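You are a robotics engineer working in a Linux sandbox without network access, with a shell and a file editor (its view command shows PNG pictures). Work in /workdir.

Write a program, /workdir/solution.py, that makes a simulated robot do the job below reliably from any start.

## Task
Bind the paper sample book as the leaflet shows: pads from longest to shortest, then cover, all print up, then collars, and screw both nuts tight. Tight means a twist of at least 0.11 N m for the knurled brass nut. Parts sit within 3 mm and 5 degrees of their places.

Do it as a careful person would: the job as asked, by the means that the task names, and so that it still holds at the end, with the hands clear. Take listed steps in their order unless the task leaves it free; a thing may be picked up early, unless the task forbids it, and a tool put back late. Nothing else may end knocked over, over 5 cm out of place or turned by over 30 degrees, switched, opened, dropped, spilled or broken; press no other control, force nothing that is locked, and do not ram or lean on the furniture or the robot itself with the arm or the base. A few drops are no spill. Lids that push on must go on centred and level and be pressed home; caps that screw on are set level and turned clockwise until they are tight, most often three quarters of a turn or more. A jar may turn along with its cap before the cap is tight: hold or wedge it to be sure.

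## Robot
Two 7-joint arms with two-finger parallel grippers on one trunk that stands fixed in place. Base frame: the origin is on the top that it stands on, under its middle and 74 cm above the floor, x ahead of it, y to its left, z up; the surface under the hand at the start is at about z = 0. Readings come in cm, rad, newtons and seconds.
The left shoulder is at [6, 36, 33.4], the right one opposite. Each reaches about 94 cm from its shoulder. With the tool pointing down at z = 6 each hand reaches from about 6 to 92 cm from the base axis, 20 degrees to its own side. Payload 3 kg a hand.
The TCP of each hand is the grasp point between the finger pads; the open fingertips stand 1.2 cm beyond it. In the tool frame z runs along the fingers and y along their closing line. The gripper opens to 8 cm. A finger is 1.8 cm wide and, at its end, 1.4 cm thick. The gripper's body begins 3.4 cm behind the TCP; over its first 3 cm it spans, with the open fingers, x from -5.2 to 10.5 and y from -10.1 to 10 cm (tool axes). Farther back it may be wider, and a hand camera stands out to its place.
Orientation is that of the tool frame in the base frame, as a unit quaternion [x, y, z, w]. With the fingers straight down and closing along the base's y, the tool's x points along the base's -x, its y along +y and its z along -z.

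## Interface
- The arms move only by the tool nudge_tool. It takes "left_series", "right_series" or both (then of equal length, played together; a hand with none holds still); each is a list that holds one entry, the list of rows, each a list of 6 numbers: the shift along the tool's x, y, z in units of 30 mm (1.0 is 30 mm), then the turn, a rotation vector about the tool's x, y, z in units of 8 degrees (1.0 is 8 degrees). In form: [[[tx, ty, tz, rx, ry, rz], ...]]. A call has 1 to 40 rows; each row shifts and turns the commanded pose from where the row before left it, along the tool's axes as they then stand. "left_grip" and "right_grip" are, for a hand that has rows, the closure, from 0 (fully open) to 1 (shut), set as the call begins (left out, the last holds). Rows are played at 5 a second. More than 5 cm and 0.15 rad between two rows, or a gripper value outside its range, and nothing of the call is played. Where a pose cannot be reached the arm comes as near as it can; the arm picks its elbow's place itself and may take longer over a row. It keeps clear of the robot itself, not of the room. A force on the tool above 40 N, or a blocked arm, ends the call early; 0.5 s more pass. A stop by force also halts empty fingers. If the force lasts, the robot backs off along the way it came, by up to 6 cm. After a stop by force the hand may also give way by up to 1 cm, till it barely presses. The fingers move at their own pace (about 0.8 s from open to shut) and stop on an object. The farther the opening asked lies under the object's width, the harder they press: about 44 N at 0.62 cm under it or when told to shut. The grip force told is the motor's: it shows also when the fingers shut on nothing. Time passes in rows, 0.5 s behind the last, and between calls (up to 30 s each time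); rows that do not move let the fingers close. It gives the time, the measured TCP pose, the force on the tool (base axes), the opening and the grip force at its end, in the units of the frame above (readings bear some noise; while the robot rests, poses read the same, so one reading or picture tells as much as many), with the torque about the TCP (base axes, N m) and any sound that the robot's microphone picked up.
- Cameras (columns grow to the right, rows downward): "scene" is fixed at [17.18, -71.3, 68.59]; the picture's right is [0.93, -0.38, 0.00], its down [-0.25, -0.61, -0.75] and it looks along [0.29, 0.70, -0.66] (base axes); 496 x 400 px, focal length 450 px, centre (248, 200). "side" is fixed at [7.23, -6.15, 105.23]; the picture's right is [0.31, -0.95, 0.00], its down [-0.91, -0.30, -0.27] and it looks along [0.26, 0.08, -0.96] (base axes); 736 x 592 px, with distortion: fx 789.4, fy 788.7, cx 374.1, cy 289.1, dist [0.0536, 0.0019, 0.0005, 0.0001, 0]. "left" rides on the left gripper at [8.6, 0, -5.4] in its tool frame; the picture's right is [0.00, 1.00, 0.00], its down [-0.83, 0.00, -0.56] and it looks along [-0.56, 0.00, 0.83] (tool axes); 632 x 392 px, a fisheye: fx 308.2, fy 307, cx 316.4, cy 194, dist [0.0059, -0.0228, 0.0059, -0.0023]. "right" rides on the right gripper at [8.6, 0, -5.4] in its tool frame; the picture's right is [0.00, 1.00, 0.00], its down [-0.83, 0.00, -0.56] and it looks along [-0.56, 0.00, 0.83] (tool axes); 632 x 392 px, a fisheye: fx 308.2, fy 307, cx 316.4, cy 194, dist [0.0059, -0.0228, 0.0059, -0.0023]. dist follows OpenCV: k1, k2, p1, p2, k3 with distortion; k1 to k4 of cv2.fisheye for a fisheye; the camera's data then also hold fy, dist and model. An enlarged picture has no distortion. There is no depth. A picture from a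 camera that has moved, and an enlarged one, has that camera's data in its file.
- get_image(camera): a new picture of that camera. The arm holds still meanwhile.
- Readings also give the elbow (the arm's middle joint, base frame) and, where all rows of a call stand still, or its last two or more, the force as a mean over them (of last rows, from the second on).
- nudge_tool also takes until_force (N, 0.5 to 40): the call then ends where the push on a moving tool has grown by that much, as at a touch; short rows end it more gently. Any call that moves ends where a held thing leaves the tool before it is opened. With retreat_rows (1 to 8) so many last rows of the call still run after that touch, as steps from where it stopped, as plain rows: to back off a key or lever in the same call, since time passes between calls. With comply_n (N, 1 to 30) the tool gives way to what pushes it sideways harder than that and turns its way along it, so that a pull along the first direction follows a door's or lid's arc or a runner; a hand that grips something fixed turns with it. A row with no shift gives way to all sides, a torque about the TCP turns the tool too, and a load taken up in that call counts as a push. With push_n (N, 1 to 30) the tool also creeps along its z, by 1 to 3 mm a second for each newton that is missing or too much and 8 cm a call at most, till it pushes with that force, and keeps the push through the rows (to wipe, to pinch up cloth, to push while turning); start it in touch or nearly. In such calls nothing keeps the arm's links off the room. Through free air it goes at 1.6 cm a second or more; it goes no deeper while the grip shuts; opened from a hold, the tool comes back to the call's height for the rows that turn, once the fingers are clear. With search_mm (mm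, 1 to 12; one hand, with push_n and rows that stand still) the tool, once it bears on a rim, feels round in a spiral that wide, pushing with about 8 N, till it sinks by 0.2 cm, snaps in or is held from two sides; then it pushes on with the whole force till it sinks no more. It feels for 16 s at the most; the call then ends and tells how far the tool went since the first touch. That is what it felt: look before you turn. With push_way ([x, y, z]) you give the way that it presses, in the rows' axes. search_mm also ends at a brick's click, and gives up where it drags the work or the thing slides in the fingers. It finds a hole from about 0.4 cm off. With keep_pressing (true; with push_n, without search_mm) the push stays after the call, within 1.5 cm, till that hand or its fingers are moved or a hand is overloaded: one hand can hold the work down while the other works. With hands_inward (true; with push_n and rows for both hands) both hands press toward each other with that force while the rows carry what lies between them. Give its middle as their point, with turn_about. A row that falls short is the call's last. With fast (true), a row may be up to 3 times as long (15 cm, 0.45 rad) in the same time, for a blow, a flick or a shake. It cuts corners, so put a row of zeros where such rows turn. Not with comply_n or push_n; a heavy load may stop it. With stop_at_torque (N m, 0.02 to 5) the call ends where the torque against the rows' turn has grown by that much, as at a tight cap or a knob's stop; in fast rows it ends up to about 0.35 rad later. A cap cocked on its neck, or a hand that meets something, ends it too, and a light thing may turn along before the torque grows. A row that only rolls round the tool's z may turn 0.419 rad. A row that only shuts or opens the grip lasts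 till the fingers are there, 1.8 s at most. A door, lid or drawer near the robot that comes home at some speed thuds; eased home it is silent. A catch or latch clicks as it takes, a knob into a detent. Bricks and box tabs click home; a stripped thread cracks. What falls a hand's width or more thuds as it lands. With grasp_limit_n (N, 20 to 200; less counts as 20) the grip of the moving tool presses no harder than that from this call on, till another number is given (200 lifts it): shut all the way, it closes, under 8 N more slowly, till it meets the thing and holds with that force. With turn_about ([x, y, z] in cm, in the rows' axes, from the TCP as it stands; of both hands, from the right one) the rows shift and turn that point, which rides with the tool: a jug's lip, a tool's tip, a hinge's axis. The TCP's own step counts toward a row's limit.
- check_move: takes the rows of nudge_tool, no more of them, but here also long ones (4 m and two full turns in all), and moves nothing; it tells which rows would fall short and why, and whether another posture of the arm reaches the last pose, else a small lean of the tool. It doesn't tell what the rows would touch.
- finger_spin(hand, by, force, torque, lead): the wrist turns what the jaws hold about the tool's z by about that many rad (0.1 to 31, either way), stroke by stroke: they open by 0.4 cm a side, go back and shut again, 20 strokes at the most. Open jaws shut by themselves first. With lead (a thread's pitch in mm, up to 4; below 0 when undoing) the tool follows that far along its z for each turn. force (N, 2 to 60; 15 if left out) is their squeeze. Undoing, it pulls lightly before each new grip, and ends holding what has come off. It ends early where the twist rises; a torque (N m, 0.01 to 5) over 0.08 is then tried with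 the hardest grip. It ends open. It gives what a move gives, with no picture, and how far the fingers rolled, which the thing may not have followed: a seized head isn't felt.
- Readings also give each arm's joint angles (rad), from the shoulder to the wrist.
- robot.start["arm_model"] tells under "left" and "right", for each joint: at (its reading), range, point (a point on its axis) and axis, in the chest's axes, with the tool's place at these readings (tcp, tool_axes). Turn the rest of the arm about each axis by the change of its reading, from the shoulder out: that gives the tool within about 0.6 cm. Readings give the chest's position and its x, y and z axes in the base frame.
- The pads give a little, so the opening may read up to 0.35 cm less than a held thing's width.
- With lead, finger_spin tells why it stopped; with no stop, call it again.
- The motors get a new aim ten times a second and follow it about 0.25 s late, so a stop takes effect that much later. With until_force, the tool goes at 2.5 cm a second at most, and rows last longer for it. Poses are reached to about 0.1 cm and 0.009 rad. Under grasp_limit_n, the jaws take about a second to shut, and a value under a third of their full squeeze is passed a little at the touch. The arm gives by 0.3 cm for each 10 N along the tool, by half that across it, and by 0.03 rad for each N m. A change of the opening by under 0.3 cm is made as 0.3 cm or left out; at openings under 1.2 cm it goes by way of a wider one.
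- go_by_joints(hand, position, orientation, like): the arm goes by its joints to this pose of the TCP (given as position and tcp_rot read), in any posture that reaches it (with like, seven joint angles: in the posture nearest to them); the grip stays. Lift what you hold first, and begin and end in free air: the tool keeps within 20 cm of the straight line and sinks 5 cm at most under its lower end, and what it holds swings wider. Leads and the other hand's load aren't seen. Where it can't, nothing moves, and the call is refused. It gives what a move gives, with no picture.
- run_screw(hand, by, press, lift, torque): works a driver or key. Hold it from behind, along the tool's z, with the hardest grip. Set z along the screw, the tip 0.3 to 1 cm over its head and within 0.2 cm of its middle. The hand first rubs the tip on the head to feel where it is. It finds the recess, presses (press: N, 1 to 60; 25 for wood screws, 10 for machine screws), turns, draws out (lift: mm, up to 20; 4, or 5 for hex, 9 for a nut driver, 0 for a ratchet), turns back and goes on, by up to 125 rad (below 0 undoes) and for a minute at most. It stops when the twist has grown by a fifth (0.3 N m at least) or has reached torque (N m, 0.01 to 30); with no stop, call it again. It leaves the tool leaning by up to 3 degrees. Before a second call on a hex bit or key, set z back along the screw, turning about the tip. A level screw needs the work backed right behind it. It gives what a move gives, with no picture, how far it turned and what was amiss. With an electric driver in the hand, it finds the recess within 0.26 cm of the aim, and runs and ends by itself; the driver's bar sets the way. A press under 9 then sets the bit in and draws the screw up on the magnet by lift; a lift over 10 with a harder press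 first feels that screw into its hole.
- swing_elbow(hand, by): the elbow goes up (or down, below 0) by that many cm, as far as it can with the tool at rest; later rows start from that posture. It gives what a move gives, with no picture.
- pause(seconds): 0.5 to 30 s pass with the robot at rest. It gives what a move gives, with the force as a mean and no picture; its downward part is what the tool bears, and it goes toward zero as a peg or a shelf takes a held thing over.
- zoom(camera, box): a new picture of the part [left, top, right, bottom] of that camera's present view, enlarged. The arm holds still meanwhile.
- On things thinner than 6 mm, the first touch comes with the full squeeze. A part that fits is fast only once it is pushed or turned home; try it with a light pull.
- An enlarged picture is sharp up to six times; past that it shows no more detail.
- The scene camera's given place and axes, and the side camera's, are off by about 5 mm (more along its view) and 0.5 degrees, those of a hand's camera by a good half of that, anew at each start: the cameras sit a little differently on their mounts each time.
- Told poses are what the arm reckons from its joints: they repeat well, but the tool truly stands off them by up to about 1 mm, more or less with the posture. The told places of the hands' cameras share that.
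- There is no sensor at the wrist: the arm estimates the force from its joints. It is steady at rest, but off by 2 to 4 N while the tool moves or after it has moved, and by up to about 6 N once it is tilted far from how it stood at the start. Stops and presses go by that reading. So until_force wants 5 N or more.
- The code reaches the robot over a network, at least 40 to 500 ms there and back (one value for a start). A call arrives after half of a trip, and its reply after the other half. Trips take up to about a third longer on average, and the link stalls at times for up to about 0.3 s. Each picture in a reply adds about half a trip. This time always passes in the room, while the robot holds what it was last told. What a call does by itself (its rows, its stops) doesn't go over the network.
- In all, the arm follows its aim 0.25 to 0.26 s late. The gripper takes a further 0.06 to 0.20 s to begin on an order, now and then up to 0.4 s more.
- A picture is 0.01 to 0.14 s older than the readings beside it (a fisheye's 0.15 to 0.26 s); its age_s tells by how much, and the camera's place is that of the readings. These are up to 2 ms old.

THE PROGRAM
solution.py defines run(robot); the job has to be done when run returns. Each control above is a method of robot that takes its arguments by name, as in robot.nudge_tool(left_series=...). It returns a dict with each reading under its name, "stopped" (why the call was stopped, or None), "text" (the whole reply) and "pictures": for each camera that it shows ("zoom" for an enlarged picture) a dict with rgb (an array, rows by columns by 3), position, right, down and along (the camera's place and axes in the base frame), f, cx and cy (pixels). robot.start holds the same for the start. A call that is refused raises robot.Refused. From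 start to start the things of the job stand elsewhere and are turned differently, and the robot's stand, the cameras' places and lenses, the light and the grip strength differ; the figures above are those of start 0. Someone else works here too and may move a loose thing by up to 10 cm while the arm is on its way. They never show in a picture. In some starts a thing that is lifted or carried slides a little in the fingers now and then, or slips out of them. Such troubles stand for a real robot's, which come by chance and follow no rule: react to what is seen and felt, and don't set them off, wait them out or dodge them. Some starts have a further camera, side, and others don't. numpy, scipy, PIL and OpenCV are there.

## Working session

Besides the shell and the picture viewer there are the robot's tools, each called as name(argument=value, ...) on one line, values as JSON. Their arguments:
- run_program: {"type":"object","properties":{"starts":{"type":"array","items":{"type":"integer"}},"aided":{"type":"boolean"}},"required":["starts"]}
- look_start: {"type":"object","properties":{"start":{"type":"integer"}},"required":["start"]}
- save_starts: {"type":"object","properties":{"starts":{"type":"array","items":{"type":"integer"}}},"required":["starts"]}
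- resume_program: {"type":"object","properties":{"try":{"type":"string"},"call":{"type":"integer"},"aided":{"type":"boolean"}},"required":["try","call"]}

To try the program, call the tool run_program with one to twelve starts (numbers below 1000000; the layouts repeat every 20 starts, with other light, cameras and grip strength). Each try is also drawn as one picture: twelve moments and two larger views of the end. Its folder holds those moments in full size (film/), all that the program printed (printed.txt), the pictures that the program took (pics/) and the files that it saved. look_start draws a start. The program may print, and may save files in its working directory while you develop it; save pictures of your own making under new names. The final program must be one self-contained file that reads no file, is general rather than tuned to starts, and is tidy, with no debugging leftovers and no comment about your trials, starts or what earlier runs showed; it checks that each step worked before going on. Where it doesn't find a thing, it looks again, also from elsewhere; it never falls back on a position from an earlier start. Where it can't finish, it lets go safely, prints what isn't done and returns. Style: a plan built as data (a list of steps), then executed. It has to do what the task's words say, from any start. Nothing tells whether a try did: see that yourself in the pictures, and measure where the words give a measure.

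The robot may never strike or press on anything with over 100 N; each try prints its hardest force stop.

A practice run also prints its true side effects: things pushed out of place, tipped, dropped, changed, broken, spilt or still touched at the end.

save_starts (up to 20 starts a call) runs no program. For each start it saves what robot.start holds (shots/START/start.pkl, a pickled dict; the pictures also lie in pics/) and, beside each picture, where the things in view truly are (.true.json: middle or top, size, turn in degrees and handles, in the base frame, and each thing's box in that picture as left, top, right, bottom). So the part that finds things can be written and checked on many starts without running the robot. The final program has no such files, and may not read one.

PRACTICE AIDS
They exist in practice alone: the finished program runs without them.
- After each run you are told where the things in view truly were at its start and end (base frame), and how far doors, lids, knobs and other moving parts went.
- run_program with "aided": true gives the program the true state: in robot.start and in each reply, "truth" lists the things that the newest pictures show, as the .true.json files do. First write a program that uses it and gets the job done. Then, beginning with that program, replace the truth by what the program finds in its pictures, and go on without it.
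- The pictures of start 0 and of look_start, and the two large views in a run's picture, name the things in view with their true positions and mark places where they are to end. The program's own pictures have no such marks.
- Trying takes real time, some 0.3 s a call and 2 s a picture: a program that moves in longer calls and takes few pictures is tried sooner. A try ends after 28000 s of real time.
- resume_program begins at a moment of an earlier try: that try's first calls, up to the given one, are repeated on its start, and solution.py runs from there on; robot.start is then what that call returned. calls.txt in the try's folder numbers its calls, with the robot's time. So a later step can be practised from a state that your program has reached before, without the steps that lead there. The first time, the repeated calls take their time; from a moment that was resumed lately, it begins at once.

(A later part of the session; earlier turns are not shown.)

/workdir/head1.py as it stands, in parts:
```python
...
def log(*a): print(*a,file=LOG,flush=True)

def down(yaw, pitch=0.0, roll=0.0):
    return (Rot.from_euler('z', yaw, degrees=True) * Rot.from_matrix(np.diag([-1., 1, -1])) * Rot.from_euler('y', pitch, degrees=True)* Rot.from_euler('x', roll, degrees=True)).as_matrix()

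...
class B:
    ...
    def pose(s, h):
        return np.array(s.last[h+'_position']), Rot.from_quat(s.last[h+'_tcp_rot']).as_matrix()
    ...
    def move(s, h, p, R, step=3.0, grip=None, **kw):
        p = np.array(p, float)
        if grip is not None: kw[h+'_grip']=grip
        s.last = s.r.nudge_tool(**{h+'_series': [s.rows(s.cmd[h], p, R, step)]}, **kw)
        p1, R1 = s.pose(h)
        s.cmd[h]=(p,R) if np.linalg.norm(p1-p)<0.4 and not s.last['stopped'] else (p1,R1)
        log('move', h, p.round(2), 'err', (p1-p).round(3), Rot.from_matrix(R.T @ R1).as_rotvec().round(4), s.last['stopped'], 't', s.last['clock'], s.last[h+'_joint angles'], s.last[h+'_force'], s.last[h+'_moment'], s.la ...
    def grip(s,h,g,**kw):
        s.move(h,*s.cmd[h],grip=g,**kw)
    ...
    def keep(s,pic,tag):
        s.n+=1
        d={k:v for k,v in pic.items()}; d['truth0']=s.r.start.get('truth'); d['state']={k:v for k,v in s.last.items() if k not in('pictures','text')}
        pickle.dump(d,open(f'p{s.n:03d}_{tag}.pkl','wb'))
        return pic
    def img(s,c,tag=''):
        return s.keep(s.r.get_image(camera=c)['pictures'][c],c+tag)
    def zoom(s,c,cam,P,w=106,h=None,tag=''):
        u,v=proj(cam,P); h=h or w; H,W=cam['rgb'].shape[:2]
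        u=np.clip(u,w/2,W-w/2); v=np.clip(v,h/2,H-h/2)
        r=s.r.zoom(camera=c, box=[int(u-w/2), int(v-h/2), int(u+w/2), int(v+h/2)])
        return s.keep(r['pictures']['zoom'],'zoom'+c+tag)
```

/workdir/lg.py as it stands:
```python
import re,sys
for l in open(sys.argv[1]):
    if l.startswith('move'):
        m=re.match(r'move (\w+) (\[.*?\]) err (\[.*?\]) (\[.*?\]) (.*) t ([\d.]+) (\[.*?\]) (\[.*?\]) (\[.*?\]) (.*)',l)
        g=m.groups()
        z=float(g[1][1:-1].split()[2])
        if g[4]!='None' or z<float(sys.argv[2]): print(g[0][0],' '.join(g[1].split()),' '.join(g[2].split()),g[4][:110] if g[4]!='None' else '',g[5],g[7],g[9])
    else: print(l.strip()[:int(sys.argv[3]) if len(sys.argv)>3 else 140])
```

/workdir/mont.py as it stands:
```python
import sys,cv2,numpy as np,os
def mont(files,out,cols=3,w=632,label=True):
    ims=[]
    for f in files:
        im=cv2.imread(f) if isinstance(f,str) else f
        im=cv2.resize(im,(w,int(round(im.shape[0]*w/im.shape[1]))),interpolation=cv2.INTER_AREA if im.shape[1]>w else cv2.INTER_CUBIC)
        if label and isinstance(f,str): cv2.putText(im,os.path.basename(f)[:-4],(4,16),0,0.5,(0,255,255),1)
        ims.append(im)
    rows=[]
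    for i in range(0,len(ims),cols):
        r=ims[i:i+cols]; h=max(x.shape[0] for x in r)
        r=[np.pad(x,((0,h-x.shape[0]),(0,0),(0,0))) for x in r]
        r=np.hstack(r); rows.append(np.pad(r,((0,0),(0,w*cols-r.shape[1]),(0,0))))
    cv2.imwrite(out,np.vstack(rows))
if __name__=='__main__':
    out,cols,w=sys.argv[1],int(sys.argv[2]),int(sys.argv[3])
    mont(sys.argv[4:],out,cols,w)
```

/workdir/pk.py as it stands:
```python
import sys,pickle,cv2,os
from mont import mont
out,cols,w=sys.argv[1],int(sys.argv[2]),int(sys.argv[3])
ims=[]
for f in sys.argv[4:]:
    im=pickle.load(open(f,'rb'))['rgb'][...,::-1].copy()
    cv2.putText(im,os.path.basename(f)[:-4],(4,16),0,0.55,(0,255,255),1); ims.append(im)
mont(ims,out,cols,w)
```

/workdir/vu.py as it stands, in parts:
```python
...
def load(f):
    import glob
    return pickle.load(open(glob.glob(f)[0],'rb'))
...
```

View /workdir/v/m.png

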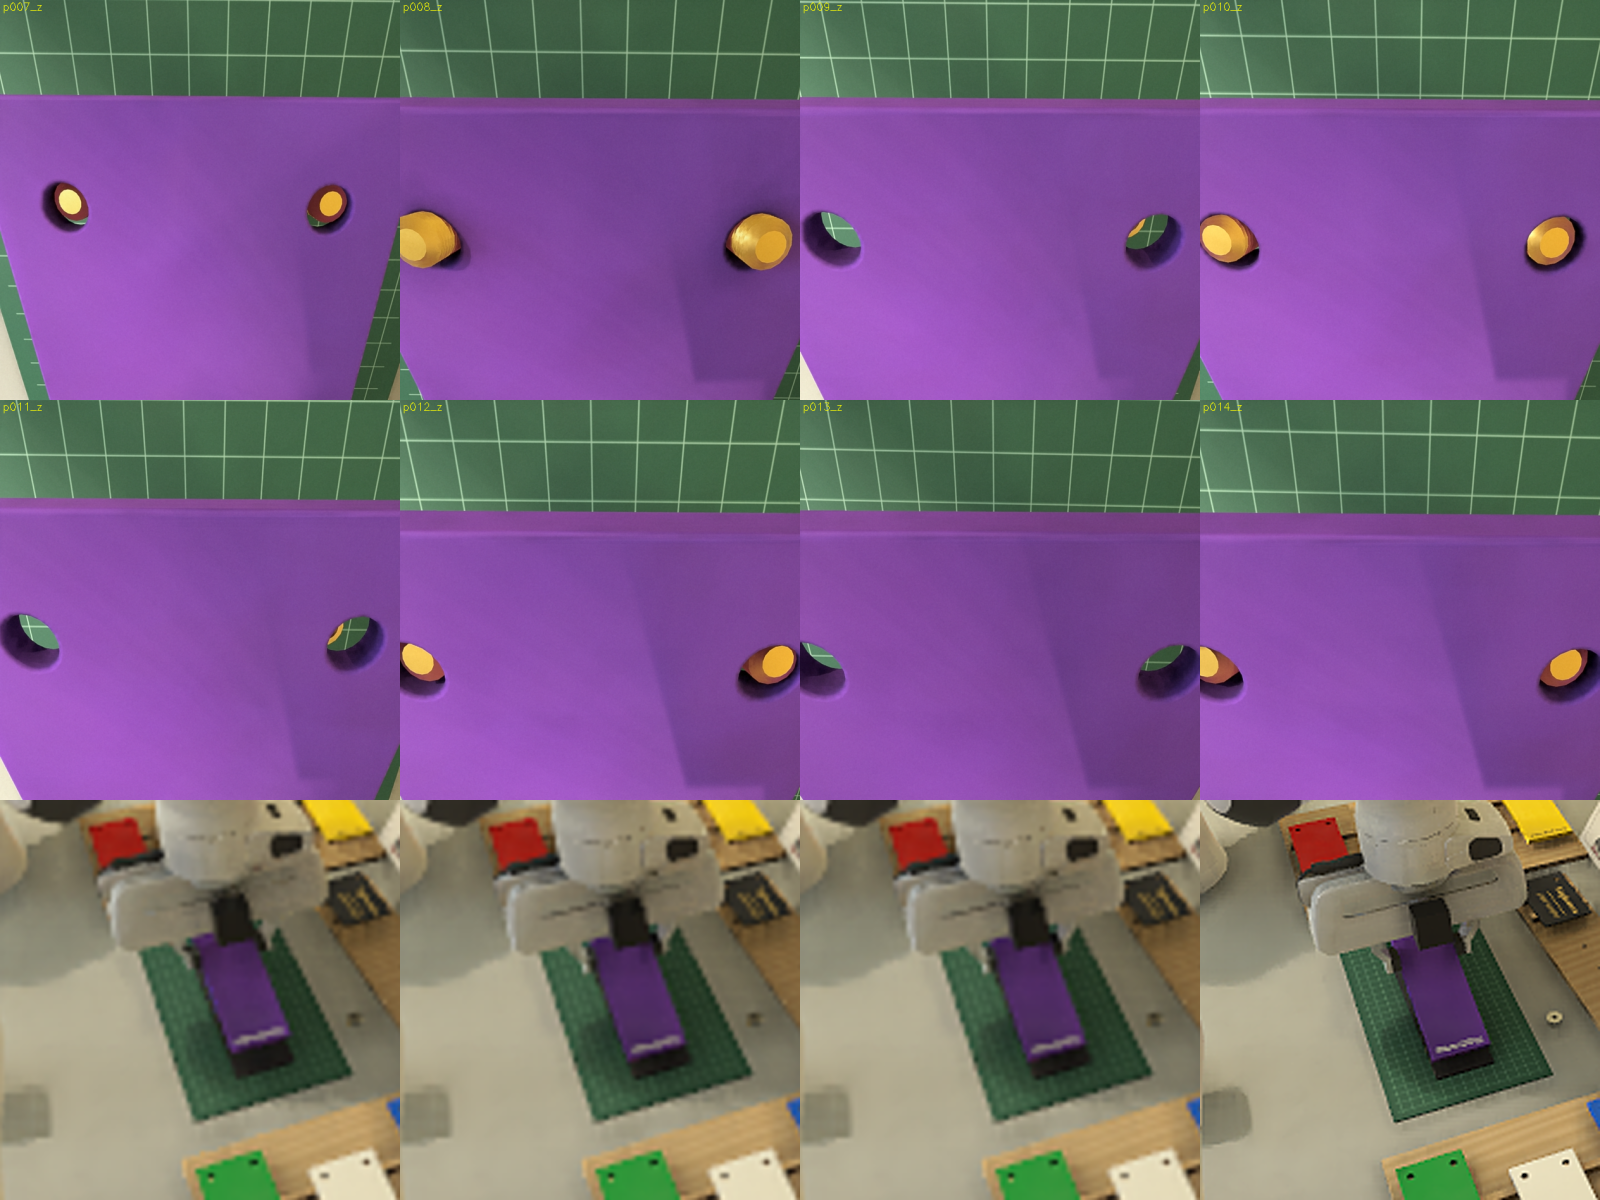

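```bash
cd /workdir && cat head1.py > solution.py && cat >> solution.py <<'EOF'
def edge(b):
    r=b.r.zoom(camera='left',box=[160,0,470,110]); im=b.keep(r['pictures']['zoom'],'z')['rgb'].astype(float)
    m=(im[520,:,2]-im[520,:,1])>15
    return int(m.sum()),[ (t['centre'],t['yaw']) for t in r['truth'] if t['name'][:4] in('back','purp')]
def run(robot):
    b=B(robot); L=down(-90)
    p=np.array([29.5,3.22,9.24]); b.cmd['left']=(p,L)
    b.move('left',p-[0,0,1.2],L,step=0.15)
    b.move('left',p-[0,0.05,1.2],L,step=0.15)
    b.move('left',p-[0,0.05,2.4],L,step=0.15)
    e0=edge(b)[0]; log(e0)
    for step in (0.4,):
      for dx,dy in [(0,0.1),(0,0.2),(0.1,0.1),(0.2,0.1),(-0.1,0),(-0.2,0),(0,-0.2),(0,0.1)]:
        q=p+[dx,dy,-2.4]
        b.move('left',q,L)
        b.move('left',q-[0,0,4.3],L,step=step,until_force=8)
        e=edge(b); log('trial',step,dx,dy,e,b.last['stopped'] and 'STOP',b.last['left_force'],b.last['left_moment'])
        if b.last['stopped']:
            return
        b.move('left',q,L,step=0.4)
        log('up',edge(b))
EOF
```

```text
(no output)
```

resume_program(try="007_start0", call=34, aided=true)

```text
start 0: the program ran to its end; ended at 114 s after 44 calls; force stops 0; side effects: pad purple is still touched; picture: runs/010_start0/film.png
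truly, at the start (base frame, cm): back board with posts middle [29.5, 2.0, 3.9], turned -90.0 degrees; purple paper pad middle [32.2, 30.5, 1.9], turned -90.0 degrees; blue paper pad middle [40.8, -26.5, 1.9], turned -90.0 degrees; green paper pad middle [23.6, -26.5, 1.9], turned -90.0 degrees; yellow paper pad middle [49.4, 30.5, 1.9], turned -90.0 degrees; orange paper pad middle [49.4, -26.5, 1.9], turned -90.0 degrees; red paper pad middle [23.6, 30.5, 1.9], turned -90.0 degrees; pink paper pad middle [40.8, 30.5, 1.9], turned -90.0 degrees; white paper pad middle [32.2, -26.5, 1.9], turned -90.0 degrees; front cover middle [45.5, 11.7, 1.8], turned -86.0 degrees; steel collar middle [46.7, -6.5, 1.2], turned -113.0 degrees; steel collar middle [39.5, -5.0, 0.4], turned 124.0 degrees; knurled brass nut middle [49.3, -2.6, 1.5], turned -127.0 degrees; knurled brass nut middle [49.9, 1.1, 1.5], turned 22.0 degrees; sample book leaflet middle [62.6, 2.0, 13.3], turned -90.0 degrees; left pad board middle [36.5, 30.5, 0.8], turned -90.0 degrees
truly, at the end (base frame, cm): back board with posts middle [29.5, 2.1, 3.9], turned -90.0 degrees; purple paper pad middle [29.5, 2.4, 5.8], turned -90.0 degrees; blue paper pad middle [40.8, -26.5, 1.9], turned -90.0 degrees; green paper pad middle [23.6, -26.5, 1.9], turned -90.0 degrees; yellow paper pad middle [49.4, 30.5, 1.9], turned -90.0 degrees; orange paper pad middle [49.4, -26.5, 1.9], turned -90.0 degrees; red paper pad middle [23.6, 30.5, 1.9], turned -90.0 degrees; pink paper pad middle [40.8, 30.5, 1.9], turned -90.0 degrees; white paper pad middle [32.2, -26.5, 1.9], turned -90.0 degrees; front cover middle [45.5, 11.7, 1.8], turned -86.0 degrees; steel collar middle [46.7, -6.5, 1.2], turned -113.0 degrees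; steel collar middle [39.5, -5.0, 0.4], turned 124.0 degrees; knurled brass nut middle [49.3, -2.6, 1.5], turned -127.0 degrees; knurled brass nut middle [49.9, 1.1, 1.5], turned 22.0 degrees; green work mat middle [29.5, 2.0, 0.2], turned -90.0 degrees; cover board middle [46.1, 3.2, 0.8], turned -86.0 degrees
```

```bash
cd /workdir && python3 lg.py runs/010_start0/log.txt 0 200
```

```text
410
trial 0.4 0 0.1 (410, [([29.5, 2.2, 3.9], -90.0), ([29.5, 2.4, 1.5], -90.0)]) None [0.1, 0.7, 0.0] [-0.15, -0.07, 0.0]
up (410, [([29.5, 2.2, 3.9], -90.0), ([29.5, 2.4, 5.8], -90.0)])
trial 0.4 0 0.2 (410, [([29.5, 2.3, 3.9], -90.0), ([29.5, 2.5, 1.5], -90.0)]) None [-0.1, 0.3, -0.4] [-0.05, 0.0, 0.07]
up (410, [([29.5, 2.3, 3.9], -90.0), ([29.5, 2.5, 5.8], -90.0)])
trial 0.4 0.1 0.1 (410, [([29.6, 2.2, 3.9], -90.0), ([29.7, 2.4, 1.5], -90.0)]) None [-0.6, 0.6, 0.7] [-0.05, -0.11, -0.02]
up (410, [([29.6, 2.2, 3.9], -90.0), ([29.6, 2.4, 5.8], -90.0)])
trial 0.4 0.2 0.1 (411, [([29.6, 2.2, 3.9], -90.0), ([29.7, 2.4, 1.5], -90.0)]) None [0.3, 1.9, -0.5] [-0.27, 0.01, 0.01]
up (410, [([29.6, 2.2, 3.9], -91.0), ([29.7, 2.4, 5.8], -90.0)])
trial 0.4 -0.1 0 (411, [([29.5, 2.0, 3.9], -89.0), ([29.4, 2.2, 1.5], -90.0)]) None [-1.1, 0.5, 0.5] [-0.12, -0.17, 0.08]
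up (411, [([29.5, 2.1, 3.9], -90.0), ([29.4, 2.3, 5.8], -90.0)])
trial 0.4 -0.2 0 (411, [([29.4, 2.1, 3.9], -89.0), ([29.3, 2.3, 1.5], -90.0)]) None [-0.7, 0.1, -0.3] [-0.1, -0.03, 0.05]
up (411, [([29.4, 2.1, 3.9], -89.0), ([29.4, 2.3, 5.8], -90.0)])
trial 0.4 0 -0.2 (411, [([29.5, 1.9, 3.9], -90.0), ([29.6, 2.1, 1.5], -90.0)]) None [-0.3, -0.1, -0.4] [0.13, -0.1, -0.06]
up (411, [([29.5, 1.8, 3.9], -90.0), ([29.5, 2.0, 5.8], -90.0)])
trial 0.4 0 0.1 (411, [([29.5, 2.1, 3.9], -90.0), ([29.5, 2.4, 1.5], -90.0)]) None [-0.2, 1.4, -0.7] [-0.17, -0.05, -0.03]
up (411, [([29.5, 2.1, 3.9], -90.0), ([29.5, 2.4, 5.8], -90.0)])
```

```bash
cd /workdir && cat head1.py > solution.py && cat >> solution.py <<'EOF'
def edge(b):
    r=b.r.zoom(camera='left',box=[160,0,470,110]); im=b.keep(r['pictures']['zoom'],'z')['rgb'].astype(float)
    m=(im[440,:,2]-im[440,:,1])>15
    return int(m.sum()),[ (t['centre'],t['yaw']) for t in r['truth'] if t['name'][:4] in('back','purp')]
def path(b,pts,R,**kw):
    rows=[]; a=b.cmd['left']
    for p in pts:
        rows+=b.rows(a,p,R); a=(p,R)
    b.last=b.r.nudge_tool(left_series=[rows],**kw); b.cmd['left']=a
def run(robot):
    b=B(robot); L=down(-90)
    p=np.array([29.5,3.22,9.24]); b.cmd['left']=(p,L)
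    b.move('left',p-[0,0,1.1],L,step=0.15)
    e0=edge(b)[0]; log(e0)
    for rep in range(2):
      for dx,dy in [(0,0.1),(0.1,0),(-0.1,0),(0.1,0.1),(0,-0.1),(0,0.1),(-0.1,0.1),(0,0)]:
        q=p+[dx,dy,-1.1]
        b.move('left',q,L)
        pts=[q+[0.13*np.cos(k*np.pi/3),0.13*np.sin(k*np.pi/3),-0.025*k] for k in range(1,19)]+[q-[0,0,0.6],q-[0,0,0.9]]
        path(b,pts,L)
        e=edge(b); log('trial',dx,dy,e,b.last['stopped'] and 'STOP',b.last['left_force'],b.last['left_moment'])
        if abs(e[0]-e0)>30: return
        b.move('left',q,L,step=0.4)
EOF
```

```text
(no output)
```

resume_program(try="007_start0", call=34, aided=true)

```text
start 0: the program ran to its end; ended at 97 s after 25 calls; force stops 0; side effects: pad purple is still touched; picture: runs/011_start0/film.png
truly, at the start (base frame, cm): back board with posts middle [29.5, 2.0, 3.9], turned -90.0 degrees; purple paper pad middle [32.2, 30.5, 1.9], turned -90.0 degrees; blue paper pad middle [40.8, -26.5, 1.9], turned -90.0 degrees; green paper pad middle [23.6, -26.5, 1.9], turned -90.0 degrees; yellow paper pad middle [49.4, 30.5, 1.9], turned -90.0 degrees; orange paper pad middle [49.4, -26.5, 1.9], turned -90.0 degrees; red paper pad middle [23.6, 30.5, 1.9], turned -90.0 degrees; pink paper pad middle [40.8, 30.5, 1.9], turned -90.0 degrees; white paper pad middle [32.2, -26.5, 1.9], turned -90.0 degrees; front cover middle [45.5, 11.7, 1.8], turned -86.0 degrees; steel collar middle [46.7, -6.5, 1.2], turned -113.0 degrees; steel collar middle [39.5, -5.0, 0.4], turned 124.0 degrees; knurled brass nut middle [49.3, -2.6, 1.5], turned -127.0 degrees; knurled brass nut middle [49.9, 1.1, 1.5], turned 22.0 degrees; sample book leaflet middle [62.6, 2.0, 13.3],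 turned -90.0 degrees; left pad board middle [36.5, 30.5, 0.8], turned -90.0 degrees
truly, at the end (base frame, cm): back board with posts middle [29.5, 2.1, 3.9], turned -90.0 degrees; purple paper pad middle [29.5, 2.3, 6.0], turned -90.0 degrees; blue paper pad middle [40.8, -26.5, 1.9], turned -90.0 degrees; green paper pad middle [23.6, -26.5, 1.9], turned -90.0 degrees; yellow paper pad middle [49.4, 30.5, 1.9], turned -90.0 degrees; orange paper pad middle [49.4, -26.5, 1.9], turned -90.0 degrees; red paper pad middle [23.6, 30.5, 1.9], turned -90.0 degrees; pink paper pad middle [40.8, 30.5, 1.9], turned -90.0 degrees; white paper pad middle [32.2, -26.5, 1.9], turned -90.0 degrees; front cover middle [45.5, 11.7, 1.8], turned -86.0 degrees; steel collar middle [46.7, -6.5, 1.2], turned -113.0 degrees; steel collar middle [39.5, -5.0, 0.4], turned 124.0 degrees; knurled brass nut middle [49.3, -2.6, 1.5], turned -127.0 degrees; knurled brass nut middle [49.9, 1.1, 1.5], turned 22.0 degrees; green work mat middle [29.5, 2.0, 0.2], turned -90.0 degrees; cover board middle [46.1, 3.2, 0.8], turned -86.0 degrees
```

```bash
cd /workdir && python3 lg.py runs/011_start0/log.txt 0 200
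```

```text
453
trial 0 0.1 (464, [([29.5, 2.1, 3.9], -90.0), ([29.5, 2.4, 6.1], -90.0)]) None [-0.1, 0.2, -0.7] [0.0, -0.14, 0.0]
trial 0.1 0 (465, [([29.6, 2.0, 3.9], -90.0), ([29.6, 2.2, 6.0], -90.0)]) None [-0.4, 0.6, -1.1] [-0.08, -0.13, -0.01]
trial -0.1 0 (465, [([29.5, 2.0, 3.9], -90.0), ([29.4, 2.3, 6.0], -90.0)]) None [-0.3, 0.9, -1.1] [-0.06, -0.03, 0.03]
trial 0.1 0.1 (467, [([29.6, 2.1, 3.9], -90.0), ([29.6, 2.3, 6.0], -90.0)]) None [-0.9, 0.9, 0.6] [-0.04, -0.12, 0.04]
trial 0 -0.1 (483, [([29.5, 1.9, 3.9], -90.0), ([29.5, 2.1, 6.0], -90.0)]) None [0.4, 0.1, 1.8] [0.19, 0.05, 0.02]
trial 0 0.1 (488, [([29.5, 2.1, 3.9], -90.0), ([29.5, 2.3, 6.0], -90.0)]) None [-1.2, 0.4, 1.2] [0.16, -0.16, 0.1]
```

```bash
cd /workdir && sed -i 's|pts=\[q+\[0.13\*np.cos(k\*np.pi/3),0.13\*np.sin(k\*np.pi/3),-0.025\*k\] for k in range(1,19)\]|pts=[q+[0,0.13*np.sin(k*np.pi/4),-0.015*k] for k in range(1,33)]|' solution.py && sed -i 's/>30: return/>40: return/' solution.py && grep -n pts= solution.py
```

```text
79:        pts=[q+[0,0.13*np.sin(k*np.pi/4),-0.015*k] for k in range(1,33)]+[q-[0,0,0.6],q-[0,0,0.9]]
```

resume_program(try="007_start0", call=34, aided=true)

```text
start 0: the program ran to its end; ended at 210 s after 66 calls; force stops 0; side effects: pad purple is still touched; picture: runs/012_start0/film.png
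truly, at the start (base frame, cm): back board with posts middle [29.5, 2.0, 3.9], turned -90.0 degrees; purple paper pad middle [32.2, 30.5, 1.9], turned -90.0 degrees; blue paper pad middle [40.8, -26.5, 1.9], turned -90.0 degrees; green paper pad middle [23.6, -26.5, 1.9], turned -90.0 degrees; yellow paper pad middle [49.4, 30.5, 1.9], turned -90.0 degrees; orange paper pad middle [49.4, -26.5, 1.9], turned -90.0 degrees; red paper pad middle [23.6, 30.5, 1.9], turned -90.0 degrees; pink paper pad middle [40.8, 30.5, 1.9], turned -90.0 degrees; white paper pad middle [32.2, -26.5, 1.9], turned -90.0 degrees; front cover middle [45.5, 11.7, 1.8], turned -86.0 degrees; steel collar middle [46.7, -6.5, 1.2], turned -113.0 degrees; steel collar middle [39.5, -5.0, 0.4], turned 124.0 degrees; knurled brass nut middle [49.3, -2.6, 1.5], turned -127.0 degrees; knurled brass nut middle [49.9, 1.1, 1.5], turned 22.0 degrees; sample book leaflet middle [62.6, 2.0, 13.3], turned -90.0 degrees; left pad board middle [36.5, 30.5, 0.8], turned -90.0 degrees
truly, at the end (base frame, cm): back board with posts middle [29.5, 2.0, 3.9], turned -90.0 degrees; purple paper pad middle [29.6, 2.3, 7.1], turned -90.0 degrees; blue paper pad middle [40.8, -26.5, 1.9], turned -90.0 degrees; green paper pad middle [23.6, -26.5, 1.9], turned -90.0 degrees; yellow paper pad middle [49.4, 30.5, 1.9], turned -90.0 degrees; orange paper pad middle [49.4, -26.5, 1.9], turned -90.0 degrees; red paper pad middle [23.6, 30.5, 1.9], turned -90.0 degrees; pink paper pad middle [40.8, 30.5, 1.9], turned -90.0 degrees; white paper pad middle [32.2, -26.5, 1.9], turned -90.0 degrees; front cover middle [45.5, 11.7, 1.8], turned -86.0 degrees; steel collar middle [46.7, -6.5, 1.2], turned -113.0 degrees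; steel collar middle [39.5, -5.0, 0.4], turned 124.0 degrees; knurled brass nut middle [49.3, -2.6, 1.5], turned -127.0 degrees; knurled brass nut middle [49.9, 1.1, 1.5], turned 22.0 degrees; green work mat middle [29.5, 2.0, 0.2], turned -90.0 degrees; cover board middle [46.1, 3.2, 0.8], turned -86.0 degrees
```

```bash
cd /workdir && python3 lg.py runs/012_start0/log.txt 0 200
```

```text
453
trial 0 0.1 (457, [([29.5, 2.1, 3.9], -90.0), ([29.5, 2.4, 6.2], -90.0)]) None [-0.1, -0.3, -2.6] [0.01, -0.05, 0.05]
trial 0.1 0 (474, [([29.5, 2.0, 3.9], -90.0), ([29.6, 2.3, 6.2], -90.0)]) None [0.7, -0.1, 2.2] [0.22, -0.05, 0.14]
trial -0.1 0 (479, [([29.4, 2.0, 3.9], -90.0), ([29.4, 2.3, 6.1], -90.0)]) None [-0.5, 0.3, 0.3] [0.03, -0.2, 0.04]
trial 0.1 0.1 (482, [([29.5, 2.1, 3.9], -90.0), ([29.6, 2.4, 6.1], -90.0)]) None [-1.4, 1.7, -1.5] [-0.14, -0.04, 0.11]
trial 0 -0.1 (483, [([29.5, 1.9, 3.9], -90.0), ([29.5, 2.2, 6.1], -90.0)]) None [0.1, 1.6, -0.8] [-0.12, 0.0, 0.0]
trial 0 0.1 (484, [([29.5, 2.1, 3.9], -90.0), ([29.5, 2.4, 6.1], -90.0)]) None [-0.4, 0.6, -1.1] [-0.03, -0.11, 0.02]
trial -0.1 0.1 (484, [([29.4, 2.1, 3.9], -90.0), ([29.4, 2.3, 6.1], -90.0)]) None [-2.4, 1.4, -1.7] [-0.24, -0.25, 0.04]
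trial 0 0 (484, [([29.5, 2.0, 3.9], -90.0), ([29.5, 2.2, 6.1], -90.0)]) None [0.5, 0.6, -1.3] [-0.16, 0.0, 0.02]
trial 0 0.1 (485, [([29.5, 2.1, 3.9], -90.0), ([29.5, 2.4, 6.1], -90.0)]) None [-0.6, 0.0, -2.5] [-0.08, -0.07, 0.02]
trial 0.1 0 (484, [([29.6, 2.0, 3.9], -90.0), ([29.6, 2.2, 6.1], -90.0)]) None [-0.2, 0.5, -0.3] [-0.12, -0.1, 0.04]
trial -0.1 0 (484, [([29.5, 2.0, 3.9], -90.0), ([29.4, 2.3, 6.1], -90.0)]) None [-0.3, 0.1, -1.4] [-0.09, -0.1, 0.02]
trial 0.1 0.1 (485, [([29.6, 2.1, 3.9], -90.0), ([29.6, 2.3, 6.2], -90.0)]) None [-0.1, 0.0, 0.2] [0.06, -0.04, 0.19]
trial 0 -0.1 (484, [([29.6, 1.9, 3.9], -90.0), ([29.5, 2.2, 6.2], -90.0)]) None [-0.8, 1.3, 0.1] [-0.1, -0.07, 0.09]
trial 0 0.1 (485, [([29.5, 2.1, 3.9], -90.0), ([29.5, 2.4, 6.2], -90.0)]) None [-0.2, 0.9, -0.2] [-0.1, -0.01, 0.03]
trial -0.1 0.1 (484, [([29.4, 2.1, 3.9], -90.0), ([29.4, 2.3, 6.2], -90.0)]) None [-1.0, 1.6, -0.1] [-0.21, -0.07, 0.07]
trial 0 0 (484, [([29.5, 2.0, 3.9], -90.0), ([29.5, 2.3, 6.2], -90.0)]) None [0.1, 0.7, 0.5] [-0.08, 0.02, 0.01]
```

```bash
cd /workdir
cat head1.py > solution.py && cat >> solution.py <<'EOF'

def path(b,pts,R,**kw):
    rows=[]; a=b.cmd['left']
    for p in pts:
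        rows+=b.rows(a,p,R); a=(p,R)
    b.last=b.r.nudge_tool(left_series=[rows],**kw); b.cmd['left']=a
def settle(b,h,p,R,off=(0,0,0),tol=0.04):
    for i in range(6):
        pp,RR=b.pose(h); e=np.array(p)-(pp+RR@np.array(off,float))
        if np.hypot(*e[:2])<tol: break
        b.move(h,b.cmd[h][0]+e*[0.7,0.7,0.5],R)
    log('settled',i,e.round(3))
def pick(b,h,c,ztcp,R,opening=7.0,top=11,force=35,back=0):
    b.move(h,[c[0],c[1]+back,top],R,grip=1-opening/8)
    b.move(h,[c[0],c[1],ztcp+1.8],R)
    b.move(h,[c[0],c[1],ztcp],R,step=0.4,until_force=8)
    b.grip(h,1,grasp_limit_n=force)
    g=b.pose(h)
    b.move(h,[c[0],c[1],ztcp+1.8],R,step=1)
    if b.last['stopped']: return None
    b.move(h,[c[0],c[1]+back,top],R,step=2)
    return None if b.last['stopped'] else g
def truth(b,n):
    r=b.r.get_image(camera='side'); t=[t for t in r['truth'] if n in t['name']]; log('truth',[(x['centre'],x['yaw']) for x in t]); return t
def run(robot):
    b=B(robot); T=robot.start['truth']
    g=lambda n:[t for t in T if n in t['name']]
    bk=g('back')[0]
    zs=0.7
    b.move('right',[45,-48,45],down(0))
    for name in ['purple','blue','green','yellow','orange','red','pink','white','front cover']:
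        t=g(name)[0]; P=np.array(t['centre']); ln,_,th=t['size']; zb=1.6
        pitch=25 if name=='purple' else 0
        Rg=down(t['yaw'],pitch)
        log('=====',name)
        if name in('red',):
            b.move('left',[40,30,33],down(0)); b.move('left',[45,48,45],down(0))
            b.move('right',[38,-10,25],down(45))
            off=-5.0
            b.move('right',[32,5,20],down(90))
            while not pick(b,'right',P+[0,off,0],2.5,down(90)): pass
            b.move('right',[P[0],15,12],down(90))
            P=np.array(g('blue')[0]['centre'])
            b.move('right',P+[0,off,10],down(90))
            b.move('right',P+[0,off,2.5],down(90))
            b.move('right',[P[0],P[1]+off,2.55],down(90),step=0.4,until_force=8)
            b.grip('right',0.15)
            b.move('right',P+[0,off,12],down(90))
            b.move('right',[42,-35,25],down(45))
            b.move('right',[45,-48,45],down(0))
            b.move('left',[38,20,25],down(-45))
        b.move('left',[min(P[0],40),P[1]*0.6,13],Rg)
        gz=zb-0.35+1.2+(0.15 if pitch else 0)
        while True:
            G=pick(b,'left',P+[0,1.0 if name not in('front cover','white') else 0,0],gz,Rg,back=-8 if pitch else 0)
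            if G: break
            b.move('left',[P[0],P[1]*0.6,13],Rg,grip=0)
            t=truth(b,name)[0]; P=np.array(t['centre']); Rg=down(t['yaw'],pitch)
        a=np.radians(t['yaw']+180)
        H=P+(ln/2-1.2)*np.array([np.cos(a),np.sin(a),0]); H[2]=zb
        off=G[1].T@(H-G[0]); off[1]=0
        c=np.array(bk['centre']); a=np.radians(bk['yaw']+180); tip=c+8.8*np.array([np.cos(a),np.sin(a),0]); tip[2]=7.9
        L=down(bk['yaw'],pitch)
        b.move('left',[min(P[0],38),b.cmd['left'][0][1],11],L)
        b.move('left',tip-L@off+[0,0,1.5],L)
        b.move('left',tip-L@off,L)
        settle(b,'left',tip,L,off=off)
        q=b.cmd['left'][0]-[0,0,1.05]
        b.move('left',q,L,step=0.2,until_force=6)
        im=b.img('left',name+'in')
        path(b,[q+[0,0.13*np.sin(k*np.pi/4),-0.015*k] for k in range(1,33)]+[q-[0,0,0.6],q-[0,0,0.9]],L)
        im=b.img('left',name+'seam')
        p=q.copy(); p[2]=zs+1.2+0.15+(0.3 if pitch else 0)
        b.move('left',p,L,step=0.4,until_force=8)
        if b.last['stopped']: return
        b.grip('left',0.1)
        p[2]=12
        b.move('left',p,L)
        r=robot.get_image(camera='left'); b.keep(r['pictures']['left'],name+'done')
        bk=([t for t in r['truth'] if 'back' in t['name']]+[bk])[0]; log(bk)
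        zs+=th
    b.move('left',[35,5,14],down(0))
EOF
```

```text
(no output)
```

run_program(starts=[0], aided=true)

```text
start 0: the program ran to its end; ended at 31 s after 18 calls; force stops 0; side effects: pad purple is still touched; picture: runs/013_start0/film.png
truly, at the start (base frame, cm): back board with posts middle [29.5, 2.0, 3.9], turned -90.0 degrees; purple paper pad middle [32.2, 30.5, 1.9], turned -90.0 degrees; blue paper pad middle [40.8, -26.5, 1.9], turned -90.0 degrees; green paper pad middle [23.6, -26.5, 1.9], turned -90.0 degrees; yellow paper pad middle [49.4, 30.5, 1.9], turned -90.0 degrees; orange paper pad middle [49.4, -26.5, 1.9], turned -90.0 degrees; red paper pad middle [23.6, 30.5, 1.9], turned -90.0 degrees; pink paper pad middle [40.8, 30.5, 1.9], turned -90.0 degrees; white paper pad middle [32.2, -26.5, 1.9], turned -90.0 degrees; front cover middle [45.5, 11.7, 1.8], turned -86.0 degrees; steel collar middle [46.7, -6.5, 1.2], turned -113.0 degrees; steel collar middle [39.5, -5.0, 0.4], turned 124.0 degrees; knurled brass nut middle [49.3, -2.6, 1.5], turned -127.0 degrees; knurled brass nut middle [49.9, 1.1, 1.5], turned 22.0 degrees; sample book leaflet middle [62.6, 2.0, 13.3], turned -90.0 degrees; left pad board middle [36.5, 30.5, 0.8], turned -90.0 degrees
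truly, at the end (base frame, cm): back board with posts middle [29.5, 1.9, 3.9], turned -90.0 degrees; purple paper pad middle [29.6, 2.3, 5.0], turned -90.0 degrees; blue paper pad middle [40.8, -26.5, 1.9], turned -90.0 degrees; green paper pad middle [23.6, -26.5, 1.9], turned -90.0 degrees; yellow paper pad middle [49.4, 30.5, 1.9], turned -90.0 degrees; orange paper pad middle [49.4, -26.5, 1.9], turned -90.0 degrees; red paper pad middle [23.6, 30.5, 1.9], turned -90.0 degrees; pink paper pad middle [40.8, 30.5, 1.9], turned -90.0 degrees; white paper pad middle [32.2, -26.5, 1.9], turned -90.0 degrees; front cover middle [45.5, 11.7, 1.8], turned -86.0 degrees; steel collar middle [46.7, -6.5, 1.2], turned -113.0 degrees; steel collar middle [39.5, -5.0, 0.4], turned 124.0 degrees; knurled brass nut middle [49.3, -2.6, 1.5], turned -127.0 degrees; knurled brass nut middle [49.9, 1.1, 1.5], turned 22.0 degrees; green work mat middle [29.5, 2.0, 0.2], turned -90.0 degrees; cover board middle [46.1, 3.2, 0.8], turned -86.0 degrees
```

```bash
cd /workdir && python3 lg.py runs/013_start0/log.txt 3 110;  python3 pk.py v/m.png 6 316 runs/013_start0/p0*.pkl
```

```text
===== purple
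l [32.2 31.5 2.6] [-0.02 0.02 0.03]  10.1 [2.2, -1.0, -2.3] 6.98 0.0 
l [32.2 31.5 2.6] [-0.02 0.02 0.03]  11.5 [2.1, -0.9, -2.4] 5.54 32.7 
settled 2 [-0.02 -0.01 -0.  ]
l [29.58 3.16 2.35] [0.005 0.136 3.63 ] stopped in row 5 (left hand): the force on the tool changed by as much as was asked; the commanded pose now li 30.7 [-1.0, 0.5, -0.4] 5.54 32.7 
```

View /workdir/v/m.png

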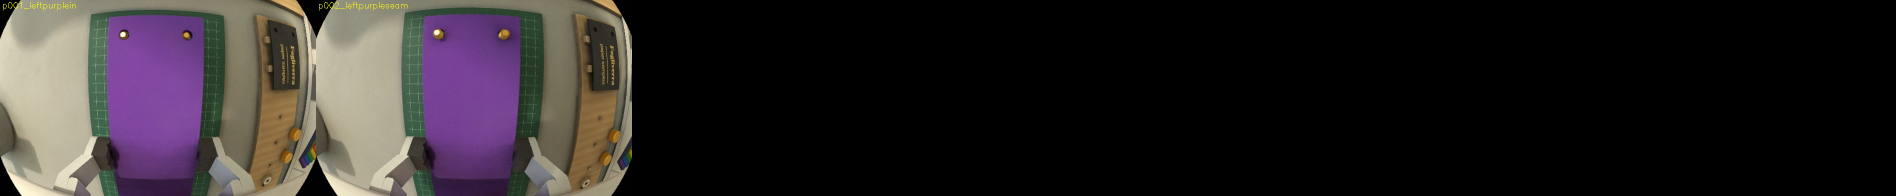

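```bash
cd /workdir && tail -7 runs/013_start0/calls.txt; tail -7 runs/013_start0/log.txt | cut -c1-250; cat head1.py > solution.py && cat >> solution.py <<'EOF'
def z(b,tag):
    r=b.r.zoom(camera='left',box=[216,30,416,110]); b.keep(r['pictures']['zoom'],tag)
    log(tag,b.last['left_position'],b.last['left_force'],b.last['left_moment'],[ (t['centre'],t['yaw']) for t in r['truth'] if t['name'][:4] in('back','purp')])
def run(robot):
    b=B(robot); L=down(-90,25)
    p=b.cmd['left'][0]; b.cmd['left']=(p,L)
    z(b,'start')
    for i in range(4):
        p=p-[0,0,0.12]; b.move('left',p,L); z(b,'d%d'%i)
    for d in [(0,0.12),(0,-0.12),(0,0),(-0.12,0),(0.12,0),(0,0),(-0.2,0)]:
        b.move('left',p+[*d,0],L); z(b,'s%g_%g'%d)
EOF
```

```text
12 18.6 s nudge_tool
13 19.4 s nudge_tool
14 21.2 s nudge_tool
15 21.3 s get_image
16 29.0 s nudge_tool
17 29.1 s get_image
18 30.7 s nudge_tool
move left [29.5   3.22 10.43] err [-0.01   0.03  -0.028] [ 0.002   0.0015 -0.0025] None t 17.1 [0.562, 0.227, 0.45, 2.442, -0.405, 0.923, -0.229] [0.4, 0.6, -1.4] [-0.05, 0.06, -0.01] 5.54 32.6 
move left [29.5   3.22  8.93] err [-0.04   0.03   0.022] [ 0.0006  0.0001 -0.0028] None t 17.9 [0.569, 0.267, 0.438, 2.438, -0.438, 0.894, -0.201] [0.7, -0.9, -2.1] [0.15, 0.05, 0.04] 5.54 32.5 
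move left [29.54  3.2   8.92] err [-0.072  0.071  0.043] [ 0.0009 -0.0002 -0.0041] None t 18.6 [0.569, 0.267, 0.438, 2.438, -0.436, 0.894, -0.201] [0.8, -0.9, -1.9] [0.15, 0.05, 0.04] 5.54 32.4 
move left [29.58  3.16  8.9 ] err [-0.035  0.066  0.028] [ 0.0009 -0.0002 -0.0041] None t 19.4 [0.567, 0.269, 0.438, 2.436, -0.438, 0.894, -0.202] [0.4, 0.4, -2.6] [0.09, 0.05, -0.01] 5.54 32.8 
settled 2 [-0.02 -0.01 -0.  ]
move left [29.58  3.16  7.85] err [-0.025  0.096  0.058] [ 0.0009 -0.0002 -0.0041] None t 21.2 [0.572, 0.298, 0.428, 2.433, -0.461, 0.874, -0.183] [0.6, 0.2, -1.2] [-0.07, 0.09, 0.1] 5.54 32.4 
move left [29.58  3.16  2.35] err [0.005 0.136 3.63 ] [ 0.0026  0.0042 -0.0052] stopped in row 5 (left hand): the force on the tool changed by as much as was asked; the commanded pose now lies on the row's line, as far along as the tool got t 30.7 [0
```

resume_program(try="013_start0", call=14, aided=true)

```text
start 0: the program ran to its end; ended at 32 s after 23 calls; force stops 0; side effects: pad purple is still touched; picture: runs/014_start0/film.png
truly, at the start (base frame, cm): back board with posts middle [29.5, 2.0, 3.9], turned -90.0 degrees; purple paper pad middle [32.2, 30.5, 1.9], turned -90.0 degrees; blue paper pad middle [40.8, -26.5, 1.9], turned -90.0 degrees; green paper pad middle [23.6, -26.5, 1.9], turned -90.0 degrees; yellow paper pad middle [49.4, 30.5, 1.9], turned -90.0 degrees; orange paper pad middle [49.4, -26.5, 1.9], turned -90.0 degrees; red paper pad middle [23.6, 30.5, 1.9], turned -90.0 degrees; pink paper pad middle [40.8, 30.5, 1.9], turned -90.0 degrees; white paper pad middle [32.2, -26.5, 1.9], turned -90.0 degrees; front cover middle [45.5, 11.7, 1.8], turned -86.0 degrees; steel collar middle [46.7,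 -6.5, 1.2], turned -113.0 degrees; steel collar middle [39.5, -5.0, 0.4], turned 124.0 degrees; knurled brass nut middle [49.3, -2.6, 1.5], turned -127.0 degrees; knurled brass nut middle [49.9, 1.1, 1.5], turned 22.0 degrees; sample book leaflet middle [62.6, 2.0, 13.3], turned -90.0 degrees; left pad board middle [36.5, 30.5, 0.8], turned -90.0 degrees
truly, at the end (base frame, cm): back board with posts middle [29.5, 2.0, 3.9], turned -89.0 degrees; purple paper pad middle [29.4, 2.2, 6.7], turned -90.0 degrees; blue paper pad middle [40.8, -26.5, 1.9], turned -90.0 degrees; green paper pad middle [23.6, -26.5, 1.9], turned -90.0 degrees; yellow paper pad middle [49.4, 30.5, 1.9], turned -90.0 degrees; orange paper pad middle [49.4, -26.5, 1.9], turned -90.0 degrees; red paper pad middle [23.6, 30.5, 1.9], turned -90.0 degrees; pink paper pad middle [40.8, 30.5, 1.9], turned -90.0 degrees; white paper pad middle [32.2, -26.5, 1.9], turned -90.0 degrees; front cover middle [45.5, 11.7, 1.8], turned -86.0 degrees; steel collar middle [46.7, -6.5, 1.2], turned -113.0 degrees; steel collar middle [39.5, -5.0, 0.4], turned 124.0 degrees; knurled brass nut middle [49.3, -2.6, 1.5], turned -127.0 degrees; knurled brass nut middle [49.9, 1.1, 1.5], turned 22.0 degrees; green work mat middle [29.5, 2.0, 0.2], turned -90.0 degrees; cover board middle [46.1, 3.2, 0.8], turned -86.0 degrees
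```

```bash
cd /workdir && grep -v ^move runs/014_start0/log.txt; cat > strip.py <<'EOF'
import sys,pickle,cv2,os,numpy as np
from mont import mont
y0,y1,cols,w=map(int,sys.argv[1:5]); ims=[]
for f in sys.argv[5:]:
    im=pickle.load(open(f,'rb'))['rgb'][y0:y1,:,::-1].copy()
    cv2.putText(im,os.path.basename(f)[:-4],(230,16),0,0.55,(0,255,255),1); ims.append(im)
mont(ims,'v/m.png',cols,w)
EOF
python3 strip.py 230 400 2 800 runs/014_start0/p0*.pkl
```

```text
start [29.57, 3.24, 7.91] [0.6, 0.2, -1.2] [-0.07, 0.09, 0.1] [([29.5, 2.0, 3.9], -90.0), ([29.6, 2.2, 7.2], -90.0)]
d0 [29.55, 3.27, 7.81] [-0.2, 1.0, -1.3] [-0.06, 0.02, 0.1] [([29.5, 2.0, 3.9], -90.0), ([29.6, 2.2, 7.0], -90.0)]
d1 [29.55, 3.27, 7.66] [1.2, 1.7, -2.2] [-0.05, 0.15, 0.18] [([29.5, 2.0, 3.9], -90.0), ([29.6, 2.2, 6.9], -90.0)]
d2 [29.56, 3.26, 7.56] [0.7, 0.9, -0.8] [-0.02, 0.17, 0.13] [([29.5, 2.0, 3.9], -90.0), ([29.6, 2.2, 6.8], -90.0)]
d3 [29.56, 3.26, 7.42] [1.3, 0.5, -0.4] [-0.08, 0.09, 0.12] [([29.5, 2.0, 3.9], -90.0), ([29.6, 2.2, 6.7], -90.0)]
s0_0.12 [29.6, 3.37, 7.44] [1.0, 0.1, -1.4] [-0.08, 0.12, 0.16] [([29.5, 2.0, 3.9], -90.0), ([29.6, 2.3, 6.7], -90.0)]
s0_-0.12 [29.5, 3.12, 7.4] [0.7, 1.4, -2.4] [-0.03, 0.08, 0.08] [([29.5, 2.0, 3.9], -90.0), ([29.5, 2.1, 6.7], -90.0)]
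s0_0 [29.54, 3.25, 7.39] [1.8, 0.5, -2.4] [-0.07, 0.14, 0.12] [([29.5, 2.0, 3.9], -90.0), ([29.6, 2.2, 6.6], -90.0)]
s-0.12_0 [29.45, 3.26, 7.37] [0.4, 0.1, -3.5] [0.03, 0.04, 0.07] [([29.5, 2.0, 3.9], -90.0), ([29.5, 2.2, 6.6], -90.0)]
s0.12_0 [29.63, 3.19, 7.35] [0.5, 0.2, -2.1] [0.05, 0.03, 0.03] [([29.5, 2.0, 3.9], -90.0), ([29.6, 2.1, 6.6], -90.0)]
s0_0 [29.54, 3.25, 7.44] [-0.1, 0.5, -1.9] [-0.04, 0.03, 0.03] [([29.5, 2.0, 3.9], -90.0), ([29.6, 2.2, 6.7], -90.0)]
s-0.2_0 [29.36, 3.21, 7.41] [1.3, 0.1, -2.7] [0.09, 0.14, 0.1] [([29.5, 2.0, 3.9], -89.0), ([29.4, 2.2, 6.7], -90.0)]
```

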